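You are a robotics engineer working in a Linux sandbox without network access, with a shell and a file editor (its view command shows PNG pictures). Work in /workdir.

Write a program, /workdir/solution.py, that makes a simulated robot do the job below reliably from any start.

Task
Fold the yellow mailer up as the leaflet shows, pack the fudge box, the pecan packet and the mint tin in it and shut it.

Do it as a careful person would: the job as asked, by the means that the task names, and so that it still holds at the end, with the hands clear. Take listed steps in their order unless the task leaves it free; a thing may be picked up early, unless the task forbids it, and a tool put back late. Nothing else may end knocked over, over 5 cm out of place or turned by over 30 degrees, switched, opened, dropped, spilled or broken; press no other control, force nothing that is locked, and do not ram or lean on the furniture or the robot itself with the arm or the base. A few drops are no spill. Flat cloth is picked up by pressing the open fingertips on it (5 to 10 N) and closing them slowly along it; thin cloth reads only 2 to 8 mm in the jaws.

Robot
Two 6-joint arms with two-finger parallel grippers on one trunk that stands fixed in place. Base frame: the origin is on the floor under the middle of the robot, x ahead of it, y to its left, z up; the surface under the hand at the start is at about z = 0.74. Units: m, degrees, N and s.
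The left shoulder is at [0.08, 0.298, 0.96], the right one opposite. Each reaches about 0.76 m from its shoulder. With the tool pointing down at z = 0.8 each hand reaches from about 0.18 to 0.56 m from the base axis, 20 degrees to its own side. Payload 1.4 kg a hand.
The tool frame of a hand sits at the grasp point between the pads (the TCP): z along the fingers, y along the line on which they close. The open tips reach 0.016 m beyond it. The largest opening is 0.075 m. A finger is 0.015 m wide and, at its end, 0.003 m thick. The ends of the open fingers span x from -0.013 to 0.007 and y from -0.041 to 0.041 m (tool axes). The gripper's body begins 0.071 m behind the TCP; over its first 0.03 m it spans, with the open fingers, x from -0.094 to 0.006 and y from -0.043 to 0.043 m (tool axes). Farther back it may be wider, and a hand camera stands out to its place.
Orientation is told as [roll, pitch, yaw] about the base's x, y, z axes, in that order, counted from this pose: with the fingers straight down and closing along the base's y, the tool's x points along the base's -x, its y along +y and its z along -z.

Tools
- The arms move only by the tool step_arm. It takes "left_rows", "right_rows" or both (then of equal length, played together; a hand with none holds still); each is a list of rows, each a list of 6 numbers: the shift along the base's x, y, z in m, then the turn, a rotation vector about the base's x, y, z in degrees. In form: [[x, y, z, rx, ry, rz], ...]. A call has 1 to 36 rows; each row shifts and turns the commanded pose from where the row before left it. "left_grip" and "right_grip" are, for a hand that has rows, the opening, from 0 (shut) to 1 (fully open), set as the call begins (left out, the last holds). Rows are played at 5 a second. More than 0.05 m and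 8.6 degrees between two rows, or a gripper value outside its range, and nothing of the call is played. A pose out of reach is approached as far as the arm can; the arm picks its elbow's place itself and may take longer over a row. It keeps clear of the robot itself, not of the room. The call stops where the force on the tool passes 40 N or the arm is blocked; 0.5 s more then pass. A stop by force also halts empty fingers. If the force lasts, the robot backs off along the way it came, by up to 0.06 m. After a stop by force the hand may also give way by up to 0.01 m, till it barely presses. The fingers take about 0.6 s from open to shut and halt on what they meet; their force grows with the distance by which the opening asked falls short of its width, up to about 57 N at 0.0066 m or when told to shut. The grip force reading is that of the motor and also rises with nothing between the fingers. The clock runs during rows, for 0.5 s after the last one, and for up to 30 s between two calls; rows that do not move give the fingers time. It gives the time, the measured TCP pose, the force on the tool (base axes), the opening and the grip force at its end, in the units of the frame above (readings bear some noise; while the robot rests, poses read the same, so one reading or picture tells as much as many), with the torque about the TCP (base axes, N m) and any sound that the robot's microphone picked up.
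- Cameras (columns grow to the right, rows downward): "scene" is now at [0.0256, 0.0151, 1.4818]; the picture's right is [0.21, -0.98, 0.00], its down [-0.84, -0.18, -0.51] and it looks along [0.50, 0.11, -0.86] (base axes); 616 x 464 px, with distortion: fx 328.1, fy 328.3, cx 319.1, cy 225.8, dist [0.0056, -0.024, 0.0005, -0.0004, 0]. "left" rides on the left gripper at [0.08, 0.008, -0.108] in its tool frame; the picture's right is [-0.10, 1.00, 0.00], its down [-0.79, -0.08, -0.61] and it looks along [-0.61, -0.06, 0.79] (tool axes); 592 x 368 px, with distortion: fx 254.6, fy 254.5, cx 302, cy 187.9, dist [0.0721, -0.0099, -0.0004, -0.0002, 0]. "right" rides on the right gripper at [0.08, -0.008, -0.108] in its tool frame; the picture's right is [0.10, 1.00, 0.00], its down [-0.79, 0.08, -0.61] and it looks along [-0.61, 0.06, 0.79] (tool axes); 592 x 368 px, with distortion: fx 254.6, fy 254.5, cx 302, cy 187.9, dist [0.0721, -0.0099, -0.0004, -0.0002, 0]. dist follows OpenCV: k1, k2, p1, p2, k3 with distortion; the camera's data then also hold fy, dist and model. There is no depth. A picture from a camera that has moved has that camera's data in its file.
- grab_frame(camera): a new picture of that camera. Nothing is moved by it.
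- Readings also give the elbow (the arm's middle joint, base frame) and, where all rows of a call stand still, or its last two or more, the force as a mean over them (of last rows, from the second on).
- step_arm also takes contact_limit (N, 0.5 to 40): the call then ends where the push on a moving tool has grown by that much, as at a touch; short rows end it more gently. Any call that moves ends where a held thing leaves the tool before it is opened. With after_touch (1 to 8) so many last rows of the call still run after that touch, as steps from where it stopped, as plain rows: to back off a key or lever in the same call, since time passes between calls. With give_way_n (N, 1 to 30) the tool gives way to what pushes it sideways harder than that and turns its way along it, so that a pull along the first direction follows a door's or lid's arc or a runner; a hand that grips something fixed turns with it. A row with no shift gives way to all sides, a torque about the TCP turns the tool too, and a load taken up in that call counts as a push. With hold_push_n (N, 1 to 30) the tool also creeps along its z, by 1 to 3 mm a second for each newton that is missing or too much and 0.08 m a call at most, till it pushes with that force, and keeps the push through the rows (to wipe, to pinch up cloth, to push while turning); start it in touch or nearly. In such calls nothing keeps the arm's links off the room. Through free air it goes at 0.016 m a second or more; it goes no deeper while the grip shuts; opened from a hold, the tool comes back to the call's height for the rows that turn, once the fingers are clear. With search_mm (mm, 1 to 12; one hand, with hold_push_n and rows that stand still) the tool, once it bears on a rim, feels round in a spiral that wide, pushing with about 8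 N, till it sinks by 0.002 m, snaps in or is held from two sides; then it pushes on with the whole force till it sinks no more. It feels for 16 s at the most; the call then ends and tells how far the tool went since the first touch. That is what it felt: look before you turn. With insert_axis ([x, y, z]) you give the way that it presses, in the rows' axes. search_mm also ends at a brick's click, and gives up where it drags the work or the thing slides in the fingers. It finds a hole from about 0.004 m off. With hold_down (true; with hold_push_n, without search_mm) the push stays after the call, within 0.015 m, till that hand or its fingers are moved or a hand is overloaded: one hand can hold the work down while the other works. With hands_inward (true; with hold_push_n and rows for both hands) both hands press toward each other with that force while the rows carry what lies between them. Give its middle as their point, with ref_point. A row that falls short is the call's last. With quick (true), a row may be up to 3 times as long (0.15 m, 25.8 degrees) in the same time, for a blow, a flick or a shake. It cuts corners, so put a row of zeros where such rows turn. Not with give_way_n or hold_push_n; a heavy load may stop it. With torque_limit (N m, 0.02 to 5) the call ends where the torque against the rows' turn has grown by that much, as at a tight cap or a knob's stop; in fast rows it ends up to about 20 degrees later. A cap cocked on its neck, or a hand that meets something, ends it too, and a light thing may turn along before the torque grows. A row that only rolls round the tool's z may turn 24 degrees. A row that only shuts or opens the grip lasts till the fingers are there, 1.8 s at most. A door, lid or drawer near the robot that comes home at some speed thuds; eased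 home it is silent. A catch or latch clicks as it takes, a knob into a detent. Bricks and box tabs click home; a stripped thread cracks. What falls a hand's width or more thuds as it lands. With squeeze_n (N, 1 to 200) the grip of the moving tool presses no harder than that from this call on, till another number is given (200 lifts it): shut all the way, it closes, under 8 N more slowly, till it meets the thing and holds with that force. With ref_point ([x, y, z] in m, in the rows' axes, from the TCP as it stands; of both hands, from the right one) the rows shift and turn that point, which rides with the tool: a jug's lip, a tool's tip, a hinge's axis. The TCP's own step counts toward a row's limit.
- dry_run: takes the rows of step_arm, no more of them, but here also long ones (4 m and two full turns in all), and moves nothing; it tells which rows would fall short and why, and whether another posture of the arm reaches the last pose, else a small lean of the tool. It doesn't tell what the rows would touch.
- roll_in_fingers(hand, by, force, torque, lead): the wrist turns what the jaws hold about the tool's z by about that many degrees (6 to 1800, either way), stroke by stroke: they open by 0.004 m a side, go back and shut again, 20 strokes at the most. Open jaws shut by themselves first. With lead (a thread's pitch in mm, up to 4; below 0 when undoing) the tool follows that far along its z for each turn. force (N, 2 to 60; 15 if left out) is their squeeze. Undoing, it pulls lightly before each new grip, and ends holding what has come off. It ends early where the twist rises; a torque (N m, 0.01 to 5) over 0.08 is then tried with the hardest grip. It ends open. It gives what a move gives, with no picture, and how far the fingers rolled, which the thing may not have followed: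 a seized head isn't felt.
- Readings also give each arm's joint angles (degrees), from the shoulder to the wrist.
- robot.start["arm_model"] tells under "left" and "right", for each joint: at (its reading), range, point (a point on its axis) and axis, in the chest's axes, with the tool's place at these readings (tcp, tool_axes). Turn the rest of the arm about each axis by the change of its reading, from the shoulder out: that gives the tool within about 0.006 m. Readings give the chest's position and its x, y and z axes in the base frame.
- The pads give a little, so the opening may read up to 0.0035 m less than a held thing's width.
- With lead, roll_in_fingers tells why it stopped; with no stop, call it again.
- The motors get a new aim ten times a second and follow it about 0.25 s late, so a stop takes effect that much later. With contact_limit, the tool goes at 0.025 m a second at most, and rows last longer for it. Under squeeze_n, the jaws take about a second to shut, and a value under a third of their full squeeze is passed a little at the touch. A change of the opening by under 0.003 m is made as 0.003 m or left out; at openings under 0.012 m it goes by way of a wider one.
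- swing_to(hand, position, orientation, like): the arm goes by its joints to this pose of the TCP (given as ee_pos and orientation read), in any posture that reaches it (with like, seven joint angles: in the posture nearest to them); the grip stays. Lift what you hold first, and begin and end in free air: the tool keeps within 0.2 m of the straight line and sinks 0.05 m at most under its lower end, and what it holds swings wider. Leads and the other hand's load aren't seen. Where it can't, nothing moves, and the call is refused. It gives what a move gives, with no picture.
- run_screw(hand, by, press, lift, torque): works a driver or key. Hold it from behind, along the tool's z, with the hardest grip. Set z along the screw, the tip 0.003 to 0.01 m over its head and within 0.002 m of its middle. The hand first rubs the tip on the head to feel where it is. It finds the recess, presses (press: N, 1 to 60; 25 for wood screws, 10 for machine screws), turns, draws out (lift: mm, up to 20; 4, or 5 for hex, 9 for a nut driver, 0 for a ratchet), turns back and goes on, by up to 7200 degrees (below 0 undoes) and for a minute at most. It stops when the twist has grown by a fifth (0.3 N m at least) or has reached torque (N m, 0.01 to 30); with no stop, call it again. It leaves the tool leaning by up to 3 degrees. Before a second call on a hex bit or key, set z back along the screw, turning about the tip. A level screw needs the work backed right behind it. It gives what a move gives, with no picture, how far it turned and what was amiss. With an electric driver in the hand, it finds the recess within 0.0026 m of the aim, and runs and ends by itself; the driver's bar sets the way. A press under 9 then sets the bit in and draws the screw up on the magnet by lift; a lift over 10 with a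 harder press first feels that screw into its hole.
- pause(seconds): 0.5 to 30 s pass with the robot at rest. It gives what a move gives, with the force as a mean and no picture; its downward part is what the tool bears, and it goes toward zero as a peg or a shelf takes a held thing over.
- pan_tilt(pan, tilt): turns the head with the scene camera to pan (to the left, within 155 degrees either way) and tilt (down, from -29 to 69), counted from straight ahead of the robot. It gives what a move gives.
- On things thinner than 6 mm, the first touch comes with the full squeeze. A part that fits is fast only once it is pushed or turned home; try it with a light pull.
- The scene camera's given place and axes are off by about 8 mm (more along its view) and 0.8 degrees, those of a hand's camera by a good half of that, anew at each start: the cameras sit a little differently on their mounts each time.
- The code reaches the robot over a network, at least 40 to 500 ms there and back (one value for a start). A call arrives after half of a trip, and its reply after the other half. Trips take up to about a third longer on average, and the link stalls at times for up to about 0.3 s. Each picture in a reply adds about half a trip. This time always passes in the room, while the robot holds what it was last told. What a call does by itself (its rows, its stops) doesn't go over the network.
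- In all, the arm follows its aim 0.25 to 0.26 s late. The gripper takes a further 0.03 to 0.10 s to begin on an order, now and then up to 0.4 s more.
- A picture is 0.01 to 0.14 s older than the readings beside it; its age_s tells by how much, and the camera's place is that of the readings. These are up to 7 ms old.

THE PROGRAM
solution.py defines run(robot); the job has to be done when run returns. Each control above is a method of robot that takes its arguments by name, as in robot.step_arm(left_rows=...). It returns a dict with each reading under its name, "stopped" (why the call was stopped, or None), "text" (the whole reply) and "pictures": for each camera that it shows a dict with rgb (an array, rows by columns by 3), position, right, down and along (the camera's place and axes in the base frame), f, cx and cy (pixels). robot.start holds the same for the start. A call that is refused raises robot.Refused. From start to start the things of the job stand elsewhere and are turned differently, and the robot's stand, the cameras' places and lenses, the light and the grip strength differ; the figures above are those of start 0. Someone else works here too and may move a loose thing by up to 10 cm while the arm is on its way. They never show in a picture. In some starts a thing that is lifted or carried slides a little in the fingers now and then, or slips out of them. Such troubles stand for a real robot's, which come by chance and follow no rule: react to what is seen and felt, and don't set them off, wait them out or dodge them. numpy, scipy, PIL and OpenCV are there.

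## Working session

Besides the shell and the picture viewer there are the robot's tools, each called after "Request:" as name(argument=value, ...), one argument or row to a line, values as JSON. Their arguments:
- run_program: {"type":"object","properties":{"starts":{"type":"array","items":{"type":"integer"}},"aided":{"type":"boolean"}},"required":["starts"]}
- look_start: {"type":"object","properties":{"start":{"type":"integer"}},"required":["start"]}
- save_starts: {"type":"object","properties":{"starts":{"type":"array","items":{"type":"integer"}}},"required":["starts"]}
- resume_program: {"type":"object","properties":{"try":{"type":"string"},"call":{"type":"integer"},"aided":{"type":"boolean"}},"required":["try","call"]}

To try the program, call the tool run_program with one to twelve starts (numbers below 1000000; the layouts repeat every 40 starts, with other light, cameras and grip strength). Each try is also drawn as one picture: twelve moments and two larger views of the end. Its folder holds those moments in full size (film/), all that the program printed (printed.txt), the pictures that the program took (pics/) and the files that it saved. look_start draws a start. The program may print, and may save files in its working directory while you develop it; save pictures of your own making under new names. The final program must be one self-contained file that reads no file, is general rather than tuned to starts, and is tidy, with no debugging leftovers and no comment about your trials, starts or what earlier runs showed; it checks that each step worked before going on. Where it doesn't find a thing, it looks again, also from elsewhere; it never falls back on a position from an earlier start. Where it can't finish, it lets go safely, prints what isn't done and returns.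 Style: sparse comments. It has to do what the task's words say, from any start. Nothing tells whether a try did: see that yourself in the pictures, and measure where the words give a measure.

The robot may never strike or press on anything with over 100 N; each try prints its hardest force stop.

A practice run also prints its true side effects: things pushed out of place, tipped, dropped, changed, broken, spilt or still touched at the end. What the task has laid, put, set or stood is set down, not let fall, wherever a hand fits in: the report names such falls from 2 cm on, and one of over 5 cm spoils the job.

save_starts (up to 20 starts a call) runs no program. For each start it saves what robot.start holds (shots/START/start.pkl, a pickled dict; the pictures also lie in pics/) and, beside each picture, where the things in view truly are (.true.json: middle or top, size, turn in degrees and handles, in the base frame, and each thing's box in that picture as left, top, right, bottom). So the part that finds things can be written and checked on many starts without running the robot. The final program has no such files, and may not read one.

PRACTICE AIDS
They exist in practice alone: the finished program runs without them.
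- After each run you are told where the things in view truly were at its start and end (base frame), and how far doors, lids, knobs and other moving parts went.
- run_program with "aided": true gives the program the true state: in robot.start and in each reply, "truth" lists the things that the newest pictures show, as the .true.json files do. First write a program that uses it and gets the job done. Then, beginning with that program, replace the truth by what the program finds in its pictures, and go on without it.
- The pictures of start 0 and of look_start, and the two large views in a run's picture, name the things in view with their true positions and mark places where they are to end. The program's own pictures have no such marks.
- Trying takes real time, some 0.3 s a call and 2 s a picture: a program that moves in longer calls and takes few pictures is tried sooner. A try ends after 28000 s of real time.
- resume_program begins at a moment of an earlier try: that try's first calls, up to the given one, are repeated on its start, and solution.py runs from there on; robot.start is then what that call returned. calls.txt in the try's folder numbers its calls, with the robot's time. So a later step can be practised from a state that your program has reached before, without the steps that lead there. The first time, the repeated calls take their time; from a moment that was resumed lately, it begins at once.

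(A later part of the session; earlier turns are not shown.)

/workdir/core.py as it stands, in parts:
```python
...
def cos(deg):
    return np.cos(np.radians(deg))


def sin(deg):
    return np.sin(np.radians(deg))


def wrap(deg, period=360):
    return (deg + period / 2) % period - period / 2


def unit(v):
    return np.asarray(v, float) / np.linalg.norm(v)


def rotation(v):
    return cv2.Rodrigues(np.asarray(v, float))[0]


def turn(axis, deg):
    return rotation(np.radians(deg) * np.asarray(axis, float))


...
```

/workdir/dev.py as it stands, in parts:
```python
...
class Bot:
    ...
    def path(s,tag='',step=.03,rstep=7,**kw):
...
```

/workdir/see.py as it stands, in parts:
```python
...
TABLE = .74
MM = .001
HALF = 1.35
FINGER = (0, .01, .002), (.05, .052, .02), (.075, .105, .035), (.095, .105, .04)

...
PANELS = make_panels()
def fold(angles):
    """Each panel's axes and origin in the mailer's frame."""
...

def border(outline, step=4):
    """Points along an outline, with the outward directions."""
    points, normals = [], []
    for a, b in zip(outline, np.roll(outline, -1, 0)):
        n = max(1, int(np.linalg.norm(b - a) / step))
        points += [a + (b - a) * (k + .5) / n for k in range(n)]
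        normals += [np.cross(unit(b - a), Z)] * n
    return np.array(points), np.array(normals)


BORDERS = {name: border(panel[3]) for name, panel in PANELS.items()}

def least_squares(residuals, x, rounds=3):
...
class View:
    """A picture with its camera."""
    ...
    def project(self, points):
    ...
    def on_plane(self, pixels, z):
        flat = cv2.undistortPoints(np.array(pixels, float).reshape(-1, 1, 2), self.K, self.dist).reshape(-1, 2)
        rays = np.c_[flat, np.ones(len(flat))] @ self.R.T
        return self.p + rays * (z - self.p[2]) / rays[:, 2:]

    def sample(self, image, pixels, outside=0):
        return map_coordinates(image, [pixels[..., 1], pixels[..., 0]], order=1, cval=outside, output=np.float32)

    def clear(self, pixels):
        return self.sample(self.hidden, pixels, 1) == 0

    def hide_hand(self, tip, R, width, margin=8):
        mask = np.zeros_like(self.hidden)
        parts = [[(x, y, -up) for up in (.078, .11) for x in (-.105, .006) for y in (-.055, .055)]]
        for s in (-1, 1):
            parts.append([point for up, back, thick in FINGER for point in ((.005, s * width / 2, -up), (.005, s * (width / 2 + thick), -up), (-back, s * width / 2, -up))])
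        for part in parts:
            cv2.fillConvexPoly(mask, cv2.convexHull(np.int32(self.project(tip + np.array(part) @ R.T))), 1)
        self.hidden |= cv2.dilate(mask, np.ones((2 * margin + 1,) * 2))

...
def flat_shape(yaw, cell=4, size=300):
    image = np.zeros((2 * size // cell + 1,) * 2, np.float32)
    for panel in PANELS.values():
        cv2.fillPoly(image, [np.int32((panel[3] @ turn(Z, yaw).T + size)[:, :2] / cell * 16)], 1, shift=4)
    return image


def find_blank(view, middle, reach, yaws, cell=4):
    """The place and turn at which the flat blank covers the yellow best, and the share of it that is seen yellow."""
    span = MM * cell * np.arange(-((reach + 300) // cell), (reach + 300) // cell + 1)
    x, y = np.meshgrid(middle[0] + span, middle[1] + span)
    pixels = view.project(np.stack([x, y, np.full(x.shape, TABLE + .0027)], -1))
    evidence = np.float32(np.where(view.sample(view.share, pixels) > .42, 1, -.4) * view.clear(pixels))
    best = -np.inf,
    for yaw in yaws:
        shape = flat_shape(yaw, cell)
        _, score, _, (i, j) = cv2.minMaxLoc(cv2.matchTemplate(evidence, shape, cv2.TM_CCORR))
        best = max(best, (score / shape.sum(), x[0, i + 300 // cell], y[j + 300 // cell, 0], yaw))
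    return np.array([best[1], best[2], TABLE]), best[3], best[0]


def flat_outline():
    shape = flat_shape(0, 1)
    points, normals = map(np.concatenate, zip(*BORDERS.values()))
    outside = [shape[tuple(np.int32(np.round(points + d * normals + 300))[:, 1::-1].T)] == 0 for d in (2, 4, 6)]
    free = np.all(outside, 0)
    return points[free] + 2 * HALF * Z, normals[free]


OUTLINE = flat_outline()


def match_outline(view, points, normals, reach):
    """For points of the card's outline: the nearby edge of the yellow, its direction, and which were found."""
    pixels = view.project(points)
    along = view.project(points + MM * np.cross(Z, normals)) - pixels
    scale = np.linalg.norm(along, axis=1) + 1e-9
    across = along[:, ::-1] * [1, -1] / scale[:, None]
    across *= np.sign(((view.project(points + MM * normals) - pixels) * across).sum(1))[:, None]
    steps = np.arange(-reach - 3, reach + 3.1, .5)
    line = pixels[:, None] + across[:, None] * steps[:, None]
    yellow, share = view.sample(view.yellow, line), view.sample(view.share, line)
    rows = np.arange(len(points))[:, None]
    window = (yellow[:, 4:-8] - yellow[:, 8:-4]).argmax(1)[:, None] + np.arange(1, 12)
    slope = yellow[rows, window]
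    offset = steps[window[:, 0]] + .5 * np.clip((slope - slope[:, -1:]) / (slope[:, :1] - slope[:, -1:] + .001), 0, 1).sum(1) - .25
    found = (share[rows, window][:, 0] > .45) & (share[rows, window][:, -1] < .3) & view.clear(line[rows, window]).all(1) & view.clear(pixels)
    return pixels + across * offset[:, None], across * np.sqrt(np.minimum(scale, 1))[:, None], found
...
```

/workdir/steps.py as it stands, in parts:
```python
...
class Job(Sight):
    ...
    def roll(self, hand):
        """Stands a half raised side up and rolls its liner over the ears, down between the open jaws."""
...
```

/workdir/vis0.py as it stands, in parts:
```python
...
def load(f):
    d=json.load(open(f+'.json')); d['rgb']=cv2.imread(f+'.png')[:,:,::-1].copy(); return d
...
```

View /workdir/tmp/c.png

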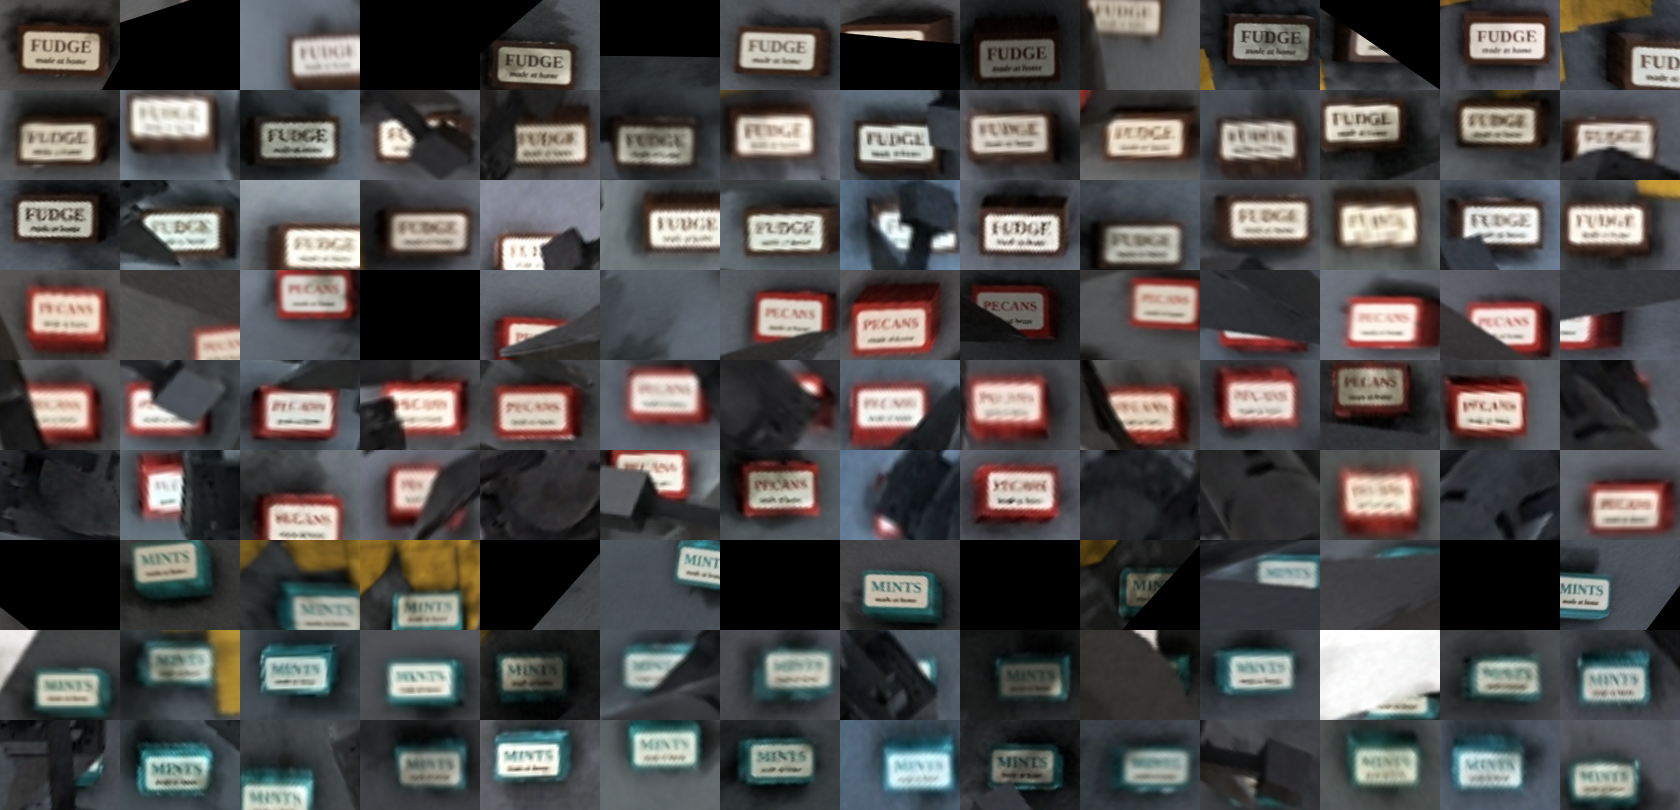

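```bash
cd /workdir; cp see.py old/see_v1.py; cp sight.py old/sight_v1.py; cp steps.py old/steps_v1.py; python3 - <<'E'
s=open('see.py').read()
a=s.index('def border('); b=s.index('BORDERS =')
s=s[:a]+'''def border(outline, step=4):
    """Points along an outline, with its directions and the outward ones."""
    marks = []
    for a, b in zip(outline, np.roll(outline, -1, 0)):
        n = max(1, int(np.linalg.norm(b - a) / step))
        marks += [(a + (b - a) * (k + .5) / n, unit(b - a), np.cross(unit(b - a), Z)) for k in range(n)]
    return np.swapaxes(marks, 0, 1)


'''+s[b:]
s=s.replace('''FINGER = (0''','''ITEMS = {'fudge box': (85, 48, 18), 'pecan packet': (75, 50, 17), 'mint tin': (70, 44, 17)}
TINTS = {'fudge box': (.55, 1.05), 'pecan packet': (-.2, .55), 'mint tin': (1.25, 9)}
FINGER = (0''')
s=s.replace('''    def hide_hand(self''','''    def grid(self, middle, reach, cell, z):
        """The points of a level grid about the middle, and their pixels; reach and cell are in mm."""
        x, y = np.meshgrid(*[m + MM * cell * np.arange(-(r // cell), r // cell + 1) for m, r in zip(middle, reach * np.ones(2))])
        points = np.stack([x, y, np.full(x.shape, z)], -1)
        return points, self.project(points)

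    def hide_limb(self, a, b, radius):
        for point in np.linspace(a, b, 12):
            cv2.circle(self.hidden, np.int32(self.project(point)), int(radius * self.K[0, 0] / max((point - self.p) @ self.R[:, 2], .1)), 1, -1)

    def hide_hand(self''')
a=s.index('def find_blank(')
s=s[:a]+'''def find_blank(view, middle, reach, yaws, cell=4):
    """The place and turn at which the flat blank covers the yellow best, and the share of it that is seen yellow."""
    points, pixels = view.grid(middle, reach + 300, cell, TABLE + .0027)
    evidence = np.float32(np.where(view.sample(view.share, pixels) > .42, 1, -.4) * view.clear(pixels))
    best = -np.inf,
    for yaw in yaws:
        shape = flat_shape(yaw, cell)
        _, score, _, (i, j) = cv2.minMaxLoc(cv2.matchTemplate(evidence, shape, cv2.TM_CCORR))
        best = max(best, (score / shape.sum(), *points[j + 300 // cell, i + 300 // cell, :2], yaw))
    return np.array([best[1], best[2], TABLE]), best[3], best[0]


def flat_outline():
    shape, marks = flat_shape(0, 1), np.concatenate(list(BORDERS.values()), 1)
    outside = [shape[tuple(np.int32(np.round(marks[0] + d * marks[2] + 300))[:, 1::-1].T)] == 0 for d in (2, 4, 6)]
    return marks[:, np.all(outside, 0)]


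OUTLINE = flat_outline()


def outward(view, points, along, out):
    """The pixels of points on an edge, the outward directions there, and the pixels per mm."""
    pixels = view.project(points)
    step = view.project(points + MM * along) - pixels
    scale = np.linalg.norm(step, axis=1, keepdims=True) + 1e-9
    across = step[:, ::-1] * [1, -1] / scale
    return pixels, across * np.sign(((view.project(points + MM * out) - pixels) * across).sum(1, keepdims=True)), scale


def match_edge(view, pixels, across, reach):
    """For pixels of the card's outline: the nearby edge of the yellow, and which were found."""
    steps = np.arange(-reach - 3, reach + 3.1, .5)
    line = pixels[:, None] + across[:, None] * steps[:, None]
    yellow, share = view.sample(view.yellow, line), view.sample(view.share, line)
    rows = np.arange(len(pixels))[:, None]
    window = (yellow[:, 4:-8] - yellow[:, 8:-4]).argmax(1)[:, None] + np.arange(1, 12)
    slope = yellow[rows, window]
    offset = steps[window[:, 0]] + .5 * np.clip((slope - slope[:, -1:]) / (slope[:, :1] - slope[:, -1:] + .001), 0, 1).sum(1) - .25
    found = (share[rows, window][:, 0] > .45) & (share[rows, window][:, -1] < .3) & view.clear(line[rows, window]).all(1) & view.clear(pixels)
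    return pixels + across * offset[:, None], found


def place_camera(view, t, R, spread=(.02, .05)):
    """Moves the camera to where it sees the flat blank as pictured; tells how much of the outline fits."""
    points, along, out = OUTLINE @ R.T
    points = t + MM * (points + 2 * HALF * Z)
    p, axes, x = view.p, view.R, np.zeros(6)

    def residuals(x):
        view.p, view.R = p + spread[0] * x[:3], rotation(spread[1] * x[3:]) @ axes
        return np.r_[((view.project(points) - edge) * across * np.sqrt(np.minimum(scale, 1))).sum(1)[found] / max(.5, reach / 4), x]
    for reach in (20, 20, 12, 8, 4, 3):
        pixels, across, scale = outward(view, points, along, out)
        edge, found = match_edge(view, pixels, across, reach)
        x = least_squares(residuals, x)
        misfit = residuals(x)[:-6]
    return int((abs(misfit) < 2.5).sum())


class Shape:
    """The partly folded mailer as a camera sees it."""

    def __init__(self, view, t, yaw, angles):
        self.view, self.t, self.yaw, self.angles = view, t, yaw, angles
        self.faces, R = {}, turn(Z, yaw)
        for name, (axes, origin) in fold(angles).items():
            axes, origin = R @ axes, t + MM * R @ origin
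            self.faces[name] = axes, origin + MM * HALF * axes[:, 2] * np.sign((view.p - origin) @ axes[:, 2])

    def changed(self, shift=0, yaw=0, angles={}):
        return Shape(self.view, self.t + shift, self.yaw + yaw, {**self.angles, **angles})

    def mask(self):
        mask = np.zeros_like(self.view.hidden)
        for name, (axes, origin) in self.faces.items():
            cv2.fillPoly(mask, [np.int32(16 * self.view.project(origin + MM * PANELS[name][3] @ axes.T))], 1, shift=4)
        return mask

    def marks(self):
        return np.concatenate([BORDERS[name] @ axes.T * [[[MM]], [[1]], [[1]]] + np.outer(X, origin)[:, None] for name, (axes, origin) in self.faces.items()], 1)

    def score(self, evidence):
        return float(evidence[self.mask() > 0].sum())

    def slid(self, evidence, reach):
        """The best score within so many pixels, and the shape that is moved there."""
        mask = self.mask()
        left, top, width, height = cv2.boundingRect(mask)
        area = np.pad(evidence, reach)[top:top + height + 2 * reach, left:left + width + 2 * reach]
        _, score, _, place = cv2.minMaxLoc(cv2.matchTemplate(area, np.float32(mask[top:top + height, left:left + width]), cv2.TM_CCORR))
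        middle = self.view.project(self.t + .02 * Z)
        return score, self.changed(np.diff(self.view.on_plane([middle, middle + place - reach], TABLE + .02), axis=0)[0])

    def fitted(self, expected, doubts):
        """The shape whose outline lies on the edges of the yellow, with its angles near those expected."""
        names, shape = list(doubts), self
        spread = np.array([doubts[name] for name in names], float)
        x = np.r_[0, 0, 0, [(self.angles[name] - expected[name]) / doubts[name] for name in names]]

        def build(x):
            return self.changed(np.r_[.02 * x[:2], 0], 5 * x[2], dict(zip(names, [expected[name] for name in names] + spread * x[3:])))

        def residuals(x):
            return np.r_[((self.view.project(build(x).marks()[0][used]) - edge[used]) * across[used]).sum(1) / max(.7, reach / 3), x]
        for reach in (5, 3, 2):
            mask, (pixels, across, _) = shape.mask(), outward(self.view, *shape.marks())
            edge, used = match_edge(self.view, pixels, across, reach)
            for step in (-2.5, 2, 4):
                used &= (self.view.sample(mask, pixels + step * across) > .5) == (step < 0)
            x = least_squares(residuals, x, 2)
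            shape = build(x)
        return shape


def find_mailer(view, t, yaw, expected, doubts):
    """The shape near the expected one that explains the yellow best, and the share of the yellow that it explains."""
    evidence = np.float32(np.where(view.share > .42, 1, np.where(view.rgb.max(2) > 30, -1, 0)) * (view.hidden == 0))
    x, y = np.meshgrid(*map(np.arange, evidence.shape[::-1]))
    middle, start = view.project(t), Shape(view, t, yaw, expected)
    near = cv2.dilate(start.mask(), np.ones((101, 101)))
    total, best = (evidence[near > 0] > 0).sum() + 1, (-np.inf, start)
    loose = [name for name in doubts if doubts[name] > 5]

    def bend(shape):
        for name in loose:
            tries = [shape.changed(angles={name: a}) for a in np.arange(-2.5, 2.6, .25) * doubts[name] + expected[name] if -6 < a < 115]
            shape = max(tries, key=lambda s: s.score(evidence) - 12 * ((s.angles[name] - expected[name]) / doubts[name]) ** 2)
        return shape
    for yaws, reach in (([0], 4), (range(-12, 13, 4), 25), (range(-60, 61, 6), 60)):
        backs = expected['back'] + doubts['back'] * np.arange(-1.5, 1.6, .75) if 'back' in loose else [expected['back']]
        shape = max((start.changed(0, a, {'back': back}).slid(evidence, reach) for a in yaws for back in backs), key=lambda found: found[0])[1]
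        shape = bend(bend(shape).slid(evidence, 5)[1]).fitted(expected, doubts)
        best = max(best, (shape.score(evidence) / total, shape), key=lambda found: found[0])
        if best[0] > .9:
            break
    return best[1], best[0]


def find_leaflet(view):
    """The two ends of the foot of the white board that stands behind the work, or None."""
    points, pixels = view.grid((.72, 0), (260, 620), 4, TABLE)
    white = np.log(view.sample(view.rgb.min(2), pixels) + 12)
    u, v = np.meshgrid(*[np.arange(-240, 241, 4)] * 2)
    best = 0, None
    for yaw in range(-24, 25, 2):
        depth, along = u * cos(yaw) + v * sin(yaw), v * cos(yaw) - u * sin(yaw)
        steps = [(abs(along - middle) < 45) * np.sign(depth) * (abs(depth) < 18) for middle in (-135, -45, 45, 135)]
        steps += [(abs(depth - 30) < 20) * np.sign(190 - end * along) * (abs(end * along - 190) < 30) * 1 for end in (-1, 1)]
        steps = np.array([cv2.filter2D(white, -1, np.float32(step / (step > 0).sum())) for step in steps])
        score = (steps[:4].min(0) + steps.mean(0)) * (abs(points[..., 1]) < .42)
        if score.max() > best[0]:
            best = score.max(), points[np.unravel_index(score.argmax(), score.shape)] + np.outer([-.19, .19], turn(Z, yaw)[:, 1])
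    return best


def find_item(view, name, middle, reach, yaws, cell, floor=TABLE):
    """The score, place and turn of the best white label in a rim of that item's colour."""
    length, width, height = ITEMS[name]
    points, pixels = view.grid(middle, np.add(reach, 48), cell, floor + MM * height)
    image = np.log(np.stack([view.sample(view.rgb[..., k], pixels) for k in (0, 1)], -1) + 12)
    u, v = np.meshgrid(*[cell * np.arange(-(48 // cell), 48 // cell + 1)] * 2)
    best, inner = (0, points[0, 0], 0), (slice(48 // cell, -(48 // cell)),) * 2
    for yaw in yaws:
        a, b = u * cos(yaw) + v * sin(yaw), v * cos(yaw) - u * sin(yaw)
        sides = []
        for out, along in ((a - .435 * length, b / width), (-a - .435 * length, b / width), (b - .39 * width, a / length), (-b - .39 * width, a / length)):
            kernel = -out * np.exp(-out ** 2 / 14) * (abs(along) < .36)
            kernel = np.where(kernel > 0, kernel / kernel[kernel > 0].sum(), kernel / -kernel[kernel < 0].sum())
            sides.append(cv2.filter2D(image, -1, np.float32(kernel))[inner])
        red, green = np.moveaxis(np.mean(sides, 0), -1, 0)
        contrast, tint = np.max(sides, -1), red / np.maximum(green, .01)
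        score = (contrast.mean(0) + contrast.min(0)) * (tint > TINTS[name][0]) * (tint < TINTS[name][1])
        k = np.unravel_index(score.argmax(), score.shape)
        best = max(best, (score[k], points[inner][k] - MM * height * Z, yaw, tint[k], contrast.min(0)[k]), key=lambda found: found[0])
    return best
'''
open('see.py','w').write(s)
E
cat > tmp/t_items.py <<'E'
import sys; sys.path.insert(0,'/workdir')
from dbg import *
from steps import *
import json,time
for s in range(40):
    st=pickle.load(open(f'shots/{s}/start.pkl','rb')); v=View(st['pictures']['scene'])
    T={t['name']:t for t in json.load(open(f'shots/{s}/pics/000_scene.true.json'))['things']}
    t0=time.time(); o=f'{s:2d} '
    for n in ITEMS:
        f=find_item(v,n,(.45,0),(300,620),range(0,180,12),3)
        g=find_item(v,n,f[1],6,f[2]+np.arange(-10,11,2),1)
        if len(g)<4: o+=' | none'; continue
        e=(np.linalg.norm(g[1][:2]-T[n]['centre'][:2])*1e3,wrap(g[2]-T[n]['yaw'],180)) if n in T else (-1,0)
        o+=f' | {f[0]:.2f} {g[0]:.2f} m{g[4]:.2f} t{g[3]:.2f} e{e[0]:4.0f} {e[1]:3.0f}'
    l=find_leaflet(v)
    print(o,f'| {l[0]:.2f}',np.round(l[1][:,:2].ravel(),2),f'{time.time()-t0:.1f}')
E
python3 tmp/t_items.py
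```

```text
 0  | 2.11 2.15 m0.94 t0.86 e   6   0 | 0.71 0.84 m0.11 t0.55 e   7   6 | 2.03 2.08 m0.98 t1.37 e  16   0 | 1.56 [0.72 0.1  0.68 0.47] 3.0
 1  | 1.47 1.60 m0.77 t0.88 e  20  -1 | 0.58 0.83 m0.33 t0.54 e  13   0 | 1.24 1.30 m0.51 t1.25 e  10   0 | 0.48 [0.54 0.12 0.47 0.5 ] 2.9
 2  | 1.72 2.20 m0.99 t0.91 e   6   0 | 0.50 0.46 m0.11 t0.52 e 670  71 | 1.79 1.97 m0.82 t1.52 e   5  -1 | 1.12 [ 0.72 -0.09  0.66  0.28] 2.8
 3  | 1.12 1.28 m0.54 t0.75 e 105 -47 | 1.05 1.55 m0.57 t0.55 e   4  -1 | 1.78 1.84 m0.85 t1.39 e   5   1 | 1.57 [ 0.79 -0.06  0.71  0.31] 2.8
 4  | 1.76 1.84 m0.83 t0.91 e  12   1 | 1.93 1.99 m0.92 t0.52 e   9   1 | 2.01 2.23 m1.10 t1.42 e   8   1 | 1.35 [ 0.67 -0.04  0.71  0.33] 2.9
 5  | 2.02 1.99 m0.94 t0.91 e  11  -1 | 0.28 0.36 m-0.02 t0.55 e  17  -2 | 0.70 0.80 m0.23 t1.26 e   8  -1 | 0.77 [0.65 0.11 0.49 0.46] 2.8
 6  | 1.89 2.00 m0.93 t0.87 e   6   2 | 0.24 0.29 m0.13 t0.54 e 634 -73 | 1.33 1.45 m0.64 t1.32 e  19  -1 | 0.91 [ 0.7  -0.17  0.76  0.2 ] 2.9
 7  | 1.77 1.95 m0.83 t0.91 e  10   2 | 0.42 0.43 m-0.01 t0.46 e  26 -89 | 0.54 0.59 m0.17 t1.25 e 662 -58 | 1.33 [ 0.83 -0.25  0.74  0.12] 2.9
 8  | 1.71 1.85 m0.78 t0.87 e  11   1 | 1.52 1.72 m0.80 t0.54 e  14   2 | 1.63 1.67 m0.78 t1.46 e  11   1 | 1.30 [ 0.47 -0.43  0.63 -0.09] 2.8
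 9  | 1.92 2.00 m0.89 t0.85 e   5   0 | 0.45 0.46 m-0.05 t0.49 e  18  85 | 0.62 0.63 m0.20 t1.25 e 791 -31 | 1.51 [ 0.47 -0.25  0.62  0.09] 2.8
10  | 2.13 2.13 m1.02 t0.88 e   6   1 | 1.77 1.84 m0.80 t0.55 e   5   0 | 1.92 1.96 m0.92 t1.38 e   4   0 | 1.36 [ 0.76 -0.06  0.72  0.32] 2.9
11  | 2.28 2.40 m1.09 t0.85 e  21   1 | 0.30 0.33 m-0.04 t0.55 e  33  85 | 0.65 0.66 m0.24 t1.46 e 675 -70 | 0.97 [0.66 0.01 0.5  0.36] 3.1
12  | 2.27 2.43 m1.14 t0.86 e  11   0 | 2.19 2.31 m1.02 t0.55 e  13   0 | 1.53 1.59 m0.69 t1.30 e   8   1 | 1.22 [ 0.77 -0.16  0.75  0.22] 3.1
13  | 1.13 1.18 m0.47 t1.01 e 683  28 | 0.44 0.50 m0.14 t0.54 e 650 -14 | 1.75 1.86 m0.85 t1.44 e  10   0 | 1.08 [ 0.94 -0.3   0.9   0.07] 3.1
14  | 2.37 2.54 m1.18 t0.87 e   8   0 | 0.27 0.30 m0.14 t0.50 e 563  30 | 0.55 0.56 m0.09 t1.26 e 756 -64 | 1.96 [ 0.7  -0.38  0.7  -0.  ] 3.1
15  | 1.40 1.49 m0.53 t0.88 e   6   0 | 0.58 0.60 m0.06 t0.55 e   4   1 | 1.75 1.90 m0.92 t1.62 e   8   1 | 1.19 [ 0.49 -0.41  0.65 -0.06] 3.1
16  | 1.94 1.93 m0.84 t0.58 e 169  30 | 1.67 1.74 m0.78 t0.54 e  29  -1 | 1.50 1.57 m0.75 t1.49 e  44  -2 | 1.20 [ 0.59 -0.39  0.74 -0.04] 3.0
17  | 1.83 1.93 m0.84 t0.89 e  10  -1 | 0.47 0.51 m0.01 t0.55 e   7  -8 | 1.65 1.78 m0.84 t1.34 e  11  -1 | 1.29 [ 0.48 -0.41  0.64 -0.06] 2.9
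18  | 1.05 1.08 m0.43 t0.99 e 797 -56 | 0.45 0.52 m0.23 t0.49 e 718 -64 | 1.89 2.03 m0.92 t1.44 e  14  -1 | 1.12 [ 0.62 -0.09  0.67  0.28] 2.9
19  | 1.87 2.10 m0.97 t0.85 e  27   1 | 1.23 1.24 m0.50 t0.54 e  26  -2 | 1.66 1.89 m0.85 t1.42 e  17   1 | 1.38 [ 0.69 -0.17  0.67  0.21] 3.0
20  | 1.98 2.06 m0.95 t0.87 e   8   1 | 1.70 2.17 m0.99 t0.55 e   6   1 | 1.85 2.07 m0.99 t1.45 e   5  -1 | 1.38 [ 0.49 -0.38  0.65 -0.03] 2.9
21  | 0.90 1.06 m0.41 t1.04 e 713 -37 | 0.36 0.37 m0.08 t0.54 e 595 -65 | 1.77 1.80 m0.87 t1.45 e  18   0 | 1.42 [0.78 0.03 0.75 0.41] 2.9
22  | 2.05 2.43 m1.17 t0.85 e   7  -1 | 2.18 2.21 m1.03 t0.53 e   5  -1 | 1.74 1.84 m0.77 t1.52 e   2   0 | 1.49 [ 0.5  -0.5   0.63 -0.15] 2.9
23  | 1.74 1.80 m0.74 t0.92 e  19   0 | 0.26 0.25 m0.10 t0.54 e 621  57 | 1.53 1.55 m0.72 t1.31 e  17  -1 | 1.52 [ 0.75 -0.07  0.75  0.31] 3.0
24  | 1.99 2.05 m0.94 t0.87 e  10  -1 | 0.14 0.16 m0.02 t0.55 e 449  -3 | 0.54 0.55 m0.22 t1.27 e 117 -62 | 1.40 [ 0.74 -0.28  0.74  0.1 ] 3.0
25  | 1.63 1.74 m0.76 t0.88 e   2   0 | 0.37 0.37 m-0.02 t0.54 e  19 -88 | 1.57 1.73 m0.82 t1.30 e   6   0 | 1.42 [ 0.83 -0.15  0.8   0.23] 3.1
26  | 1.93 2.03 m0.95 t0.89 e   1  -1 | 0.26 0.29 m0.12 t0.53 e 609 -70 | 1.57 1.65 m0.78 t1.42 e  12   0 | 0.72 [ 0.99 -0.29  0.84  0.05] 3.2
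27  | 2.17 2.26 m1.10 t0.86 e  14   1 | 0.36 0.36 m-0.06 t0.52 e  33 -86 | 1.75 1.79 m0.83 t1.32 e  22  -2 | 1.45 [ 0.68 -0.23  0.76  0.14] 3.1
28  | 2.32 2.33 m1.06 t0.85 e  19  -1 | 0.54 0.57 m0.09 t0.55 e  38 -86 | 2.02 2.21 m1.05 t1.41 e  31   1 | 1.63 [ 0.69 -0.13  0.8   0.23] 3.1
29  | 1.09 1.13 m0.38 t0.80 e 189 -49 | 0.66 0.85 m0.08 t0.55 e  15   0 | 0.72 0.74 m0.35 t1.27 e 501 -58 | 1.15 [0.64 0.08 0.48 0.43] 3.1
30  | 1.77 1.95 m0.87 t0.77 e 222  64 | 0.45 0.58 m-0.01 t0.55 e  27 -89 | 2.02 2.27 m1.10 t1.52 e  10   1 | 1.59 [ 0.62 -0.23  0.68  0.14] 3.1
31  | 1.90 2.16 m1.02 t0.89 e  10   0 | 0.43 0.57 m0.25 t0.47 e 713 -40 | 1.93 1.99 m0.90 t1.45 e   9   0 | 1.52 [ 0.69 -0.24  0.72  0.14] 3.0
32  | 2.16 2.39 m1.17 t0.88 e  14  -1 | 0.41 0.47 m0.01 t0.55 e  12 -86 | 1.55 1.64 m0.78 t1.47 e  10   0 | 1.25 [ 0.66 -0.13  0.63  0.25] 3.0
33  | 1.78 2.15 m1.00 t0.86 e  13   2 | 1.68 1.75 m0.80 t0.55 e  12   1 | 1.77 1.81 m0.85 t1.37 e  10   3 | 1.34 [ 0.7  -0.13  0.6   0.24] 3.0
34  | 2.24 2.28 m1.09 t0.91 e   6  -1 | 0.44 0.46 m0.17 t0.53 e 565   2 | 1.67 1.88 m0.85 t1.38 e   7  -1 | 1.00 [ 0.69 -0.15  0.69  0.23] 3.0
35  | 1.79 2.08 m1.01 t0.86 e   9   0 | 0.93 0.94 m0.24 t0.55 e   7   3 | 0.55 0.58 m0.17 t1.56 e 404  87 | 1.17 [ 0.79 -0.06  0.79  0.32] 3.2
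36  | 1.98 2.22 m1.06 t0.87 e  15   0 | 0.37 0.36 m0.16 t0.54 e 494  14 | 1.66 1.88 m0.81 t1.46 e  15  -1 | 1.17 [ 0.86 -0.27  0.86  0.11] 3.2
37  | 1.59 2.23 m1.08 t0.91 e  10  -1 | 0.68 0.74 m0.09 t0.55 e  11  -4 | 1.83 1.90 m0.90 t1.48 e   7   1 | 0.91 [ 0.73 -0.33  0.74  0.05] 3.3
38  | 1.97 2.48 m1.19 t0.87 e  15   0 | 0.32 0.36 m0.03 t0.54 e  23 -62 | 1.66 1.82 m0.84 t1.42 e   9  -1 | 1.88 [ 0.7  -0.18  0.7   0.2 ] 3.3
39  | 2.08 2.17 m1.04 t0.90 e  10  -1 | 0.26 0.30 m0.00 t0.55 e  27  89 | 1.22 1.36 m0.57 t1.42 e   7   2 | 0.67 [ 0.55 -0.38  0.64 -0.01] 3.4
```

```bash
cd /workdir; cat > tmp/t_tint.py <<'E'
import sys; sys.path.insert(0,'/workdir')
from dbg import *
from steps import *
import json,time,see
for n in TINTS: TINTS[n]=(-9,9)
D={n:[] for n in ITEMS}
for s in range(40):
  st=pickle.load(open(f'shots/{s}/start.pkl','rb'))
  for cam in ('scene','left','right'):
    v=View(st['pictures'][cam])
    T={t['name']:t for t in json.load(open(f'shots/{s}/pics/000_{cam}.true.json'))['things']}
    for n,(L,W,H) in ITEMS.items():
        if n not in T: continue
        g=find_item(v,n,T[n]['centre'],36,T[n]['yaw']+np.arange(-4,5,4),2)
        if len(g)<4 or g[0]<1.2: continue
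        P,px=v.grid(g[1],60,1,TABLE+MM*H); a,b,_=np.moveaxis((P-g[1])@turn(Z,g[2])/MM,-1,0)
        I=np.stack([v.sample(v.rgb[...,k],px) for k in range(3)],-1)
        d=np.maximum(abs(a)-.435*L,abs(b)-.39*W)
        rim=I[(d>0)&(d<8)].mean(0); lab=I[d<-2].mean(0); out=I[(d>16)&(d<24)].mean(0)
        c=lambda x: np.log((x[0]+5)/(x[1]+5))
        D[n].append((g[0],g[3],c(rim),c(lab),c(out),c(rim)-c(lab),(rim[0]-rim[1]*lab[0]/lab[1])/lab[1],(rim[0]-rim[1])/lab[1]))
for n,d in D.items():
    print(n,len(d)); print(np.percentile(d,[0,5,50,95,100],axis=0).round(2))
E
python3 tmp/t_tint.py
```

```text
fudge box 76
[[ 1.27  0.77  0.08 -0.06 -0.15  0.08  0.03  0.02]
 [ 1.44  0.8   0.08 -0.02 -0.12  0.09  0.03  0.03]
 [ 2.09  0.86  0.18  0.03 -0.04  0.14  0.05  0.06]
 [ 2.57  0.91  0.28  0.08  0.03  0.23  0.08  0.09]
 [ 2.68  0.96  0.32  0.09  0.12  0.26  0.08  0.1 ]]
pecan packet 65
[[ 1.2   0.33  0.17 -0.   -0.12  0.04  0.02  0.08]
 [ 1.29  0.44  0.47  0.03 -0.1   0.37  0.16  0.19]
 [ 1.74  0.55  0.61  0.08 -0.01  0.52  0.24  0.26]
 [ 2.41  0.82  0.79  0.14  0.09  0.74  0.32  0.35]
 [ 2.68  1.07  0.95  0.17  0.2   0.89  0.39  0.41]]
mint tin 63
[[ 1.22  1.06 -0.59 -0.17 -0.23 -0.56 -0.22 -0.25]
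 [ 1.33  1.23 -0.55 -0.13 -0.14 -0.47 -0.18 -0.21]
 [ 1.85  1.44 -0.41 -0.06 -0.07 -0.35 -0.13 -0.16]
 [ 2.27  1.68 -0.28  0.   -0.01 -0.23 -0.09 -0.11]
 [ 2.68  1.97 -0.21  0.01  0.14 -0.07 -0.03 -0.07]]
```

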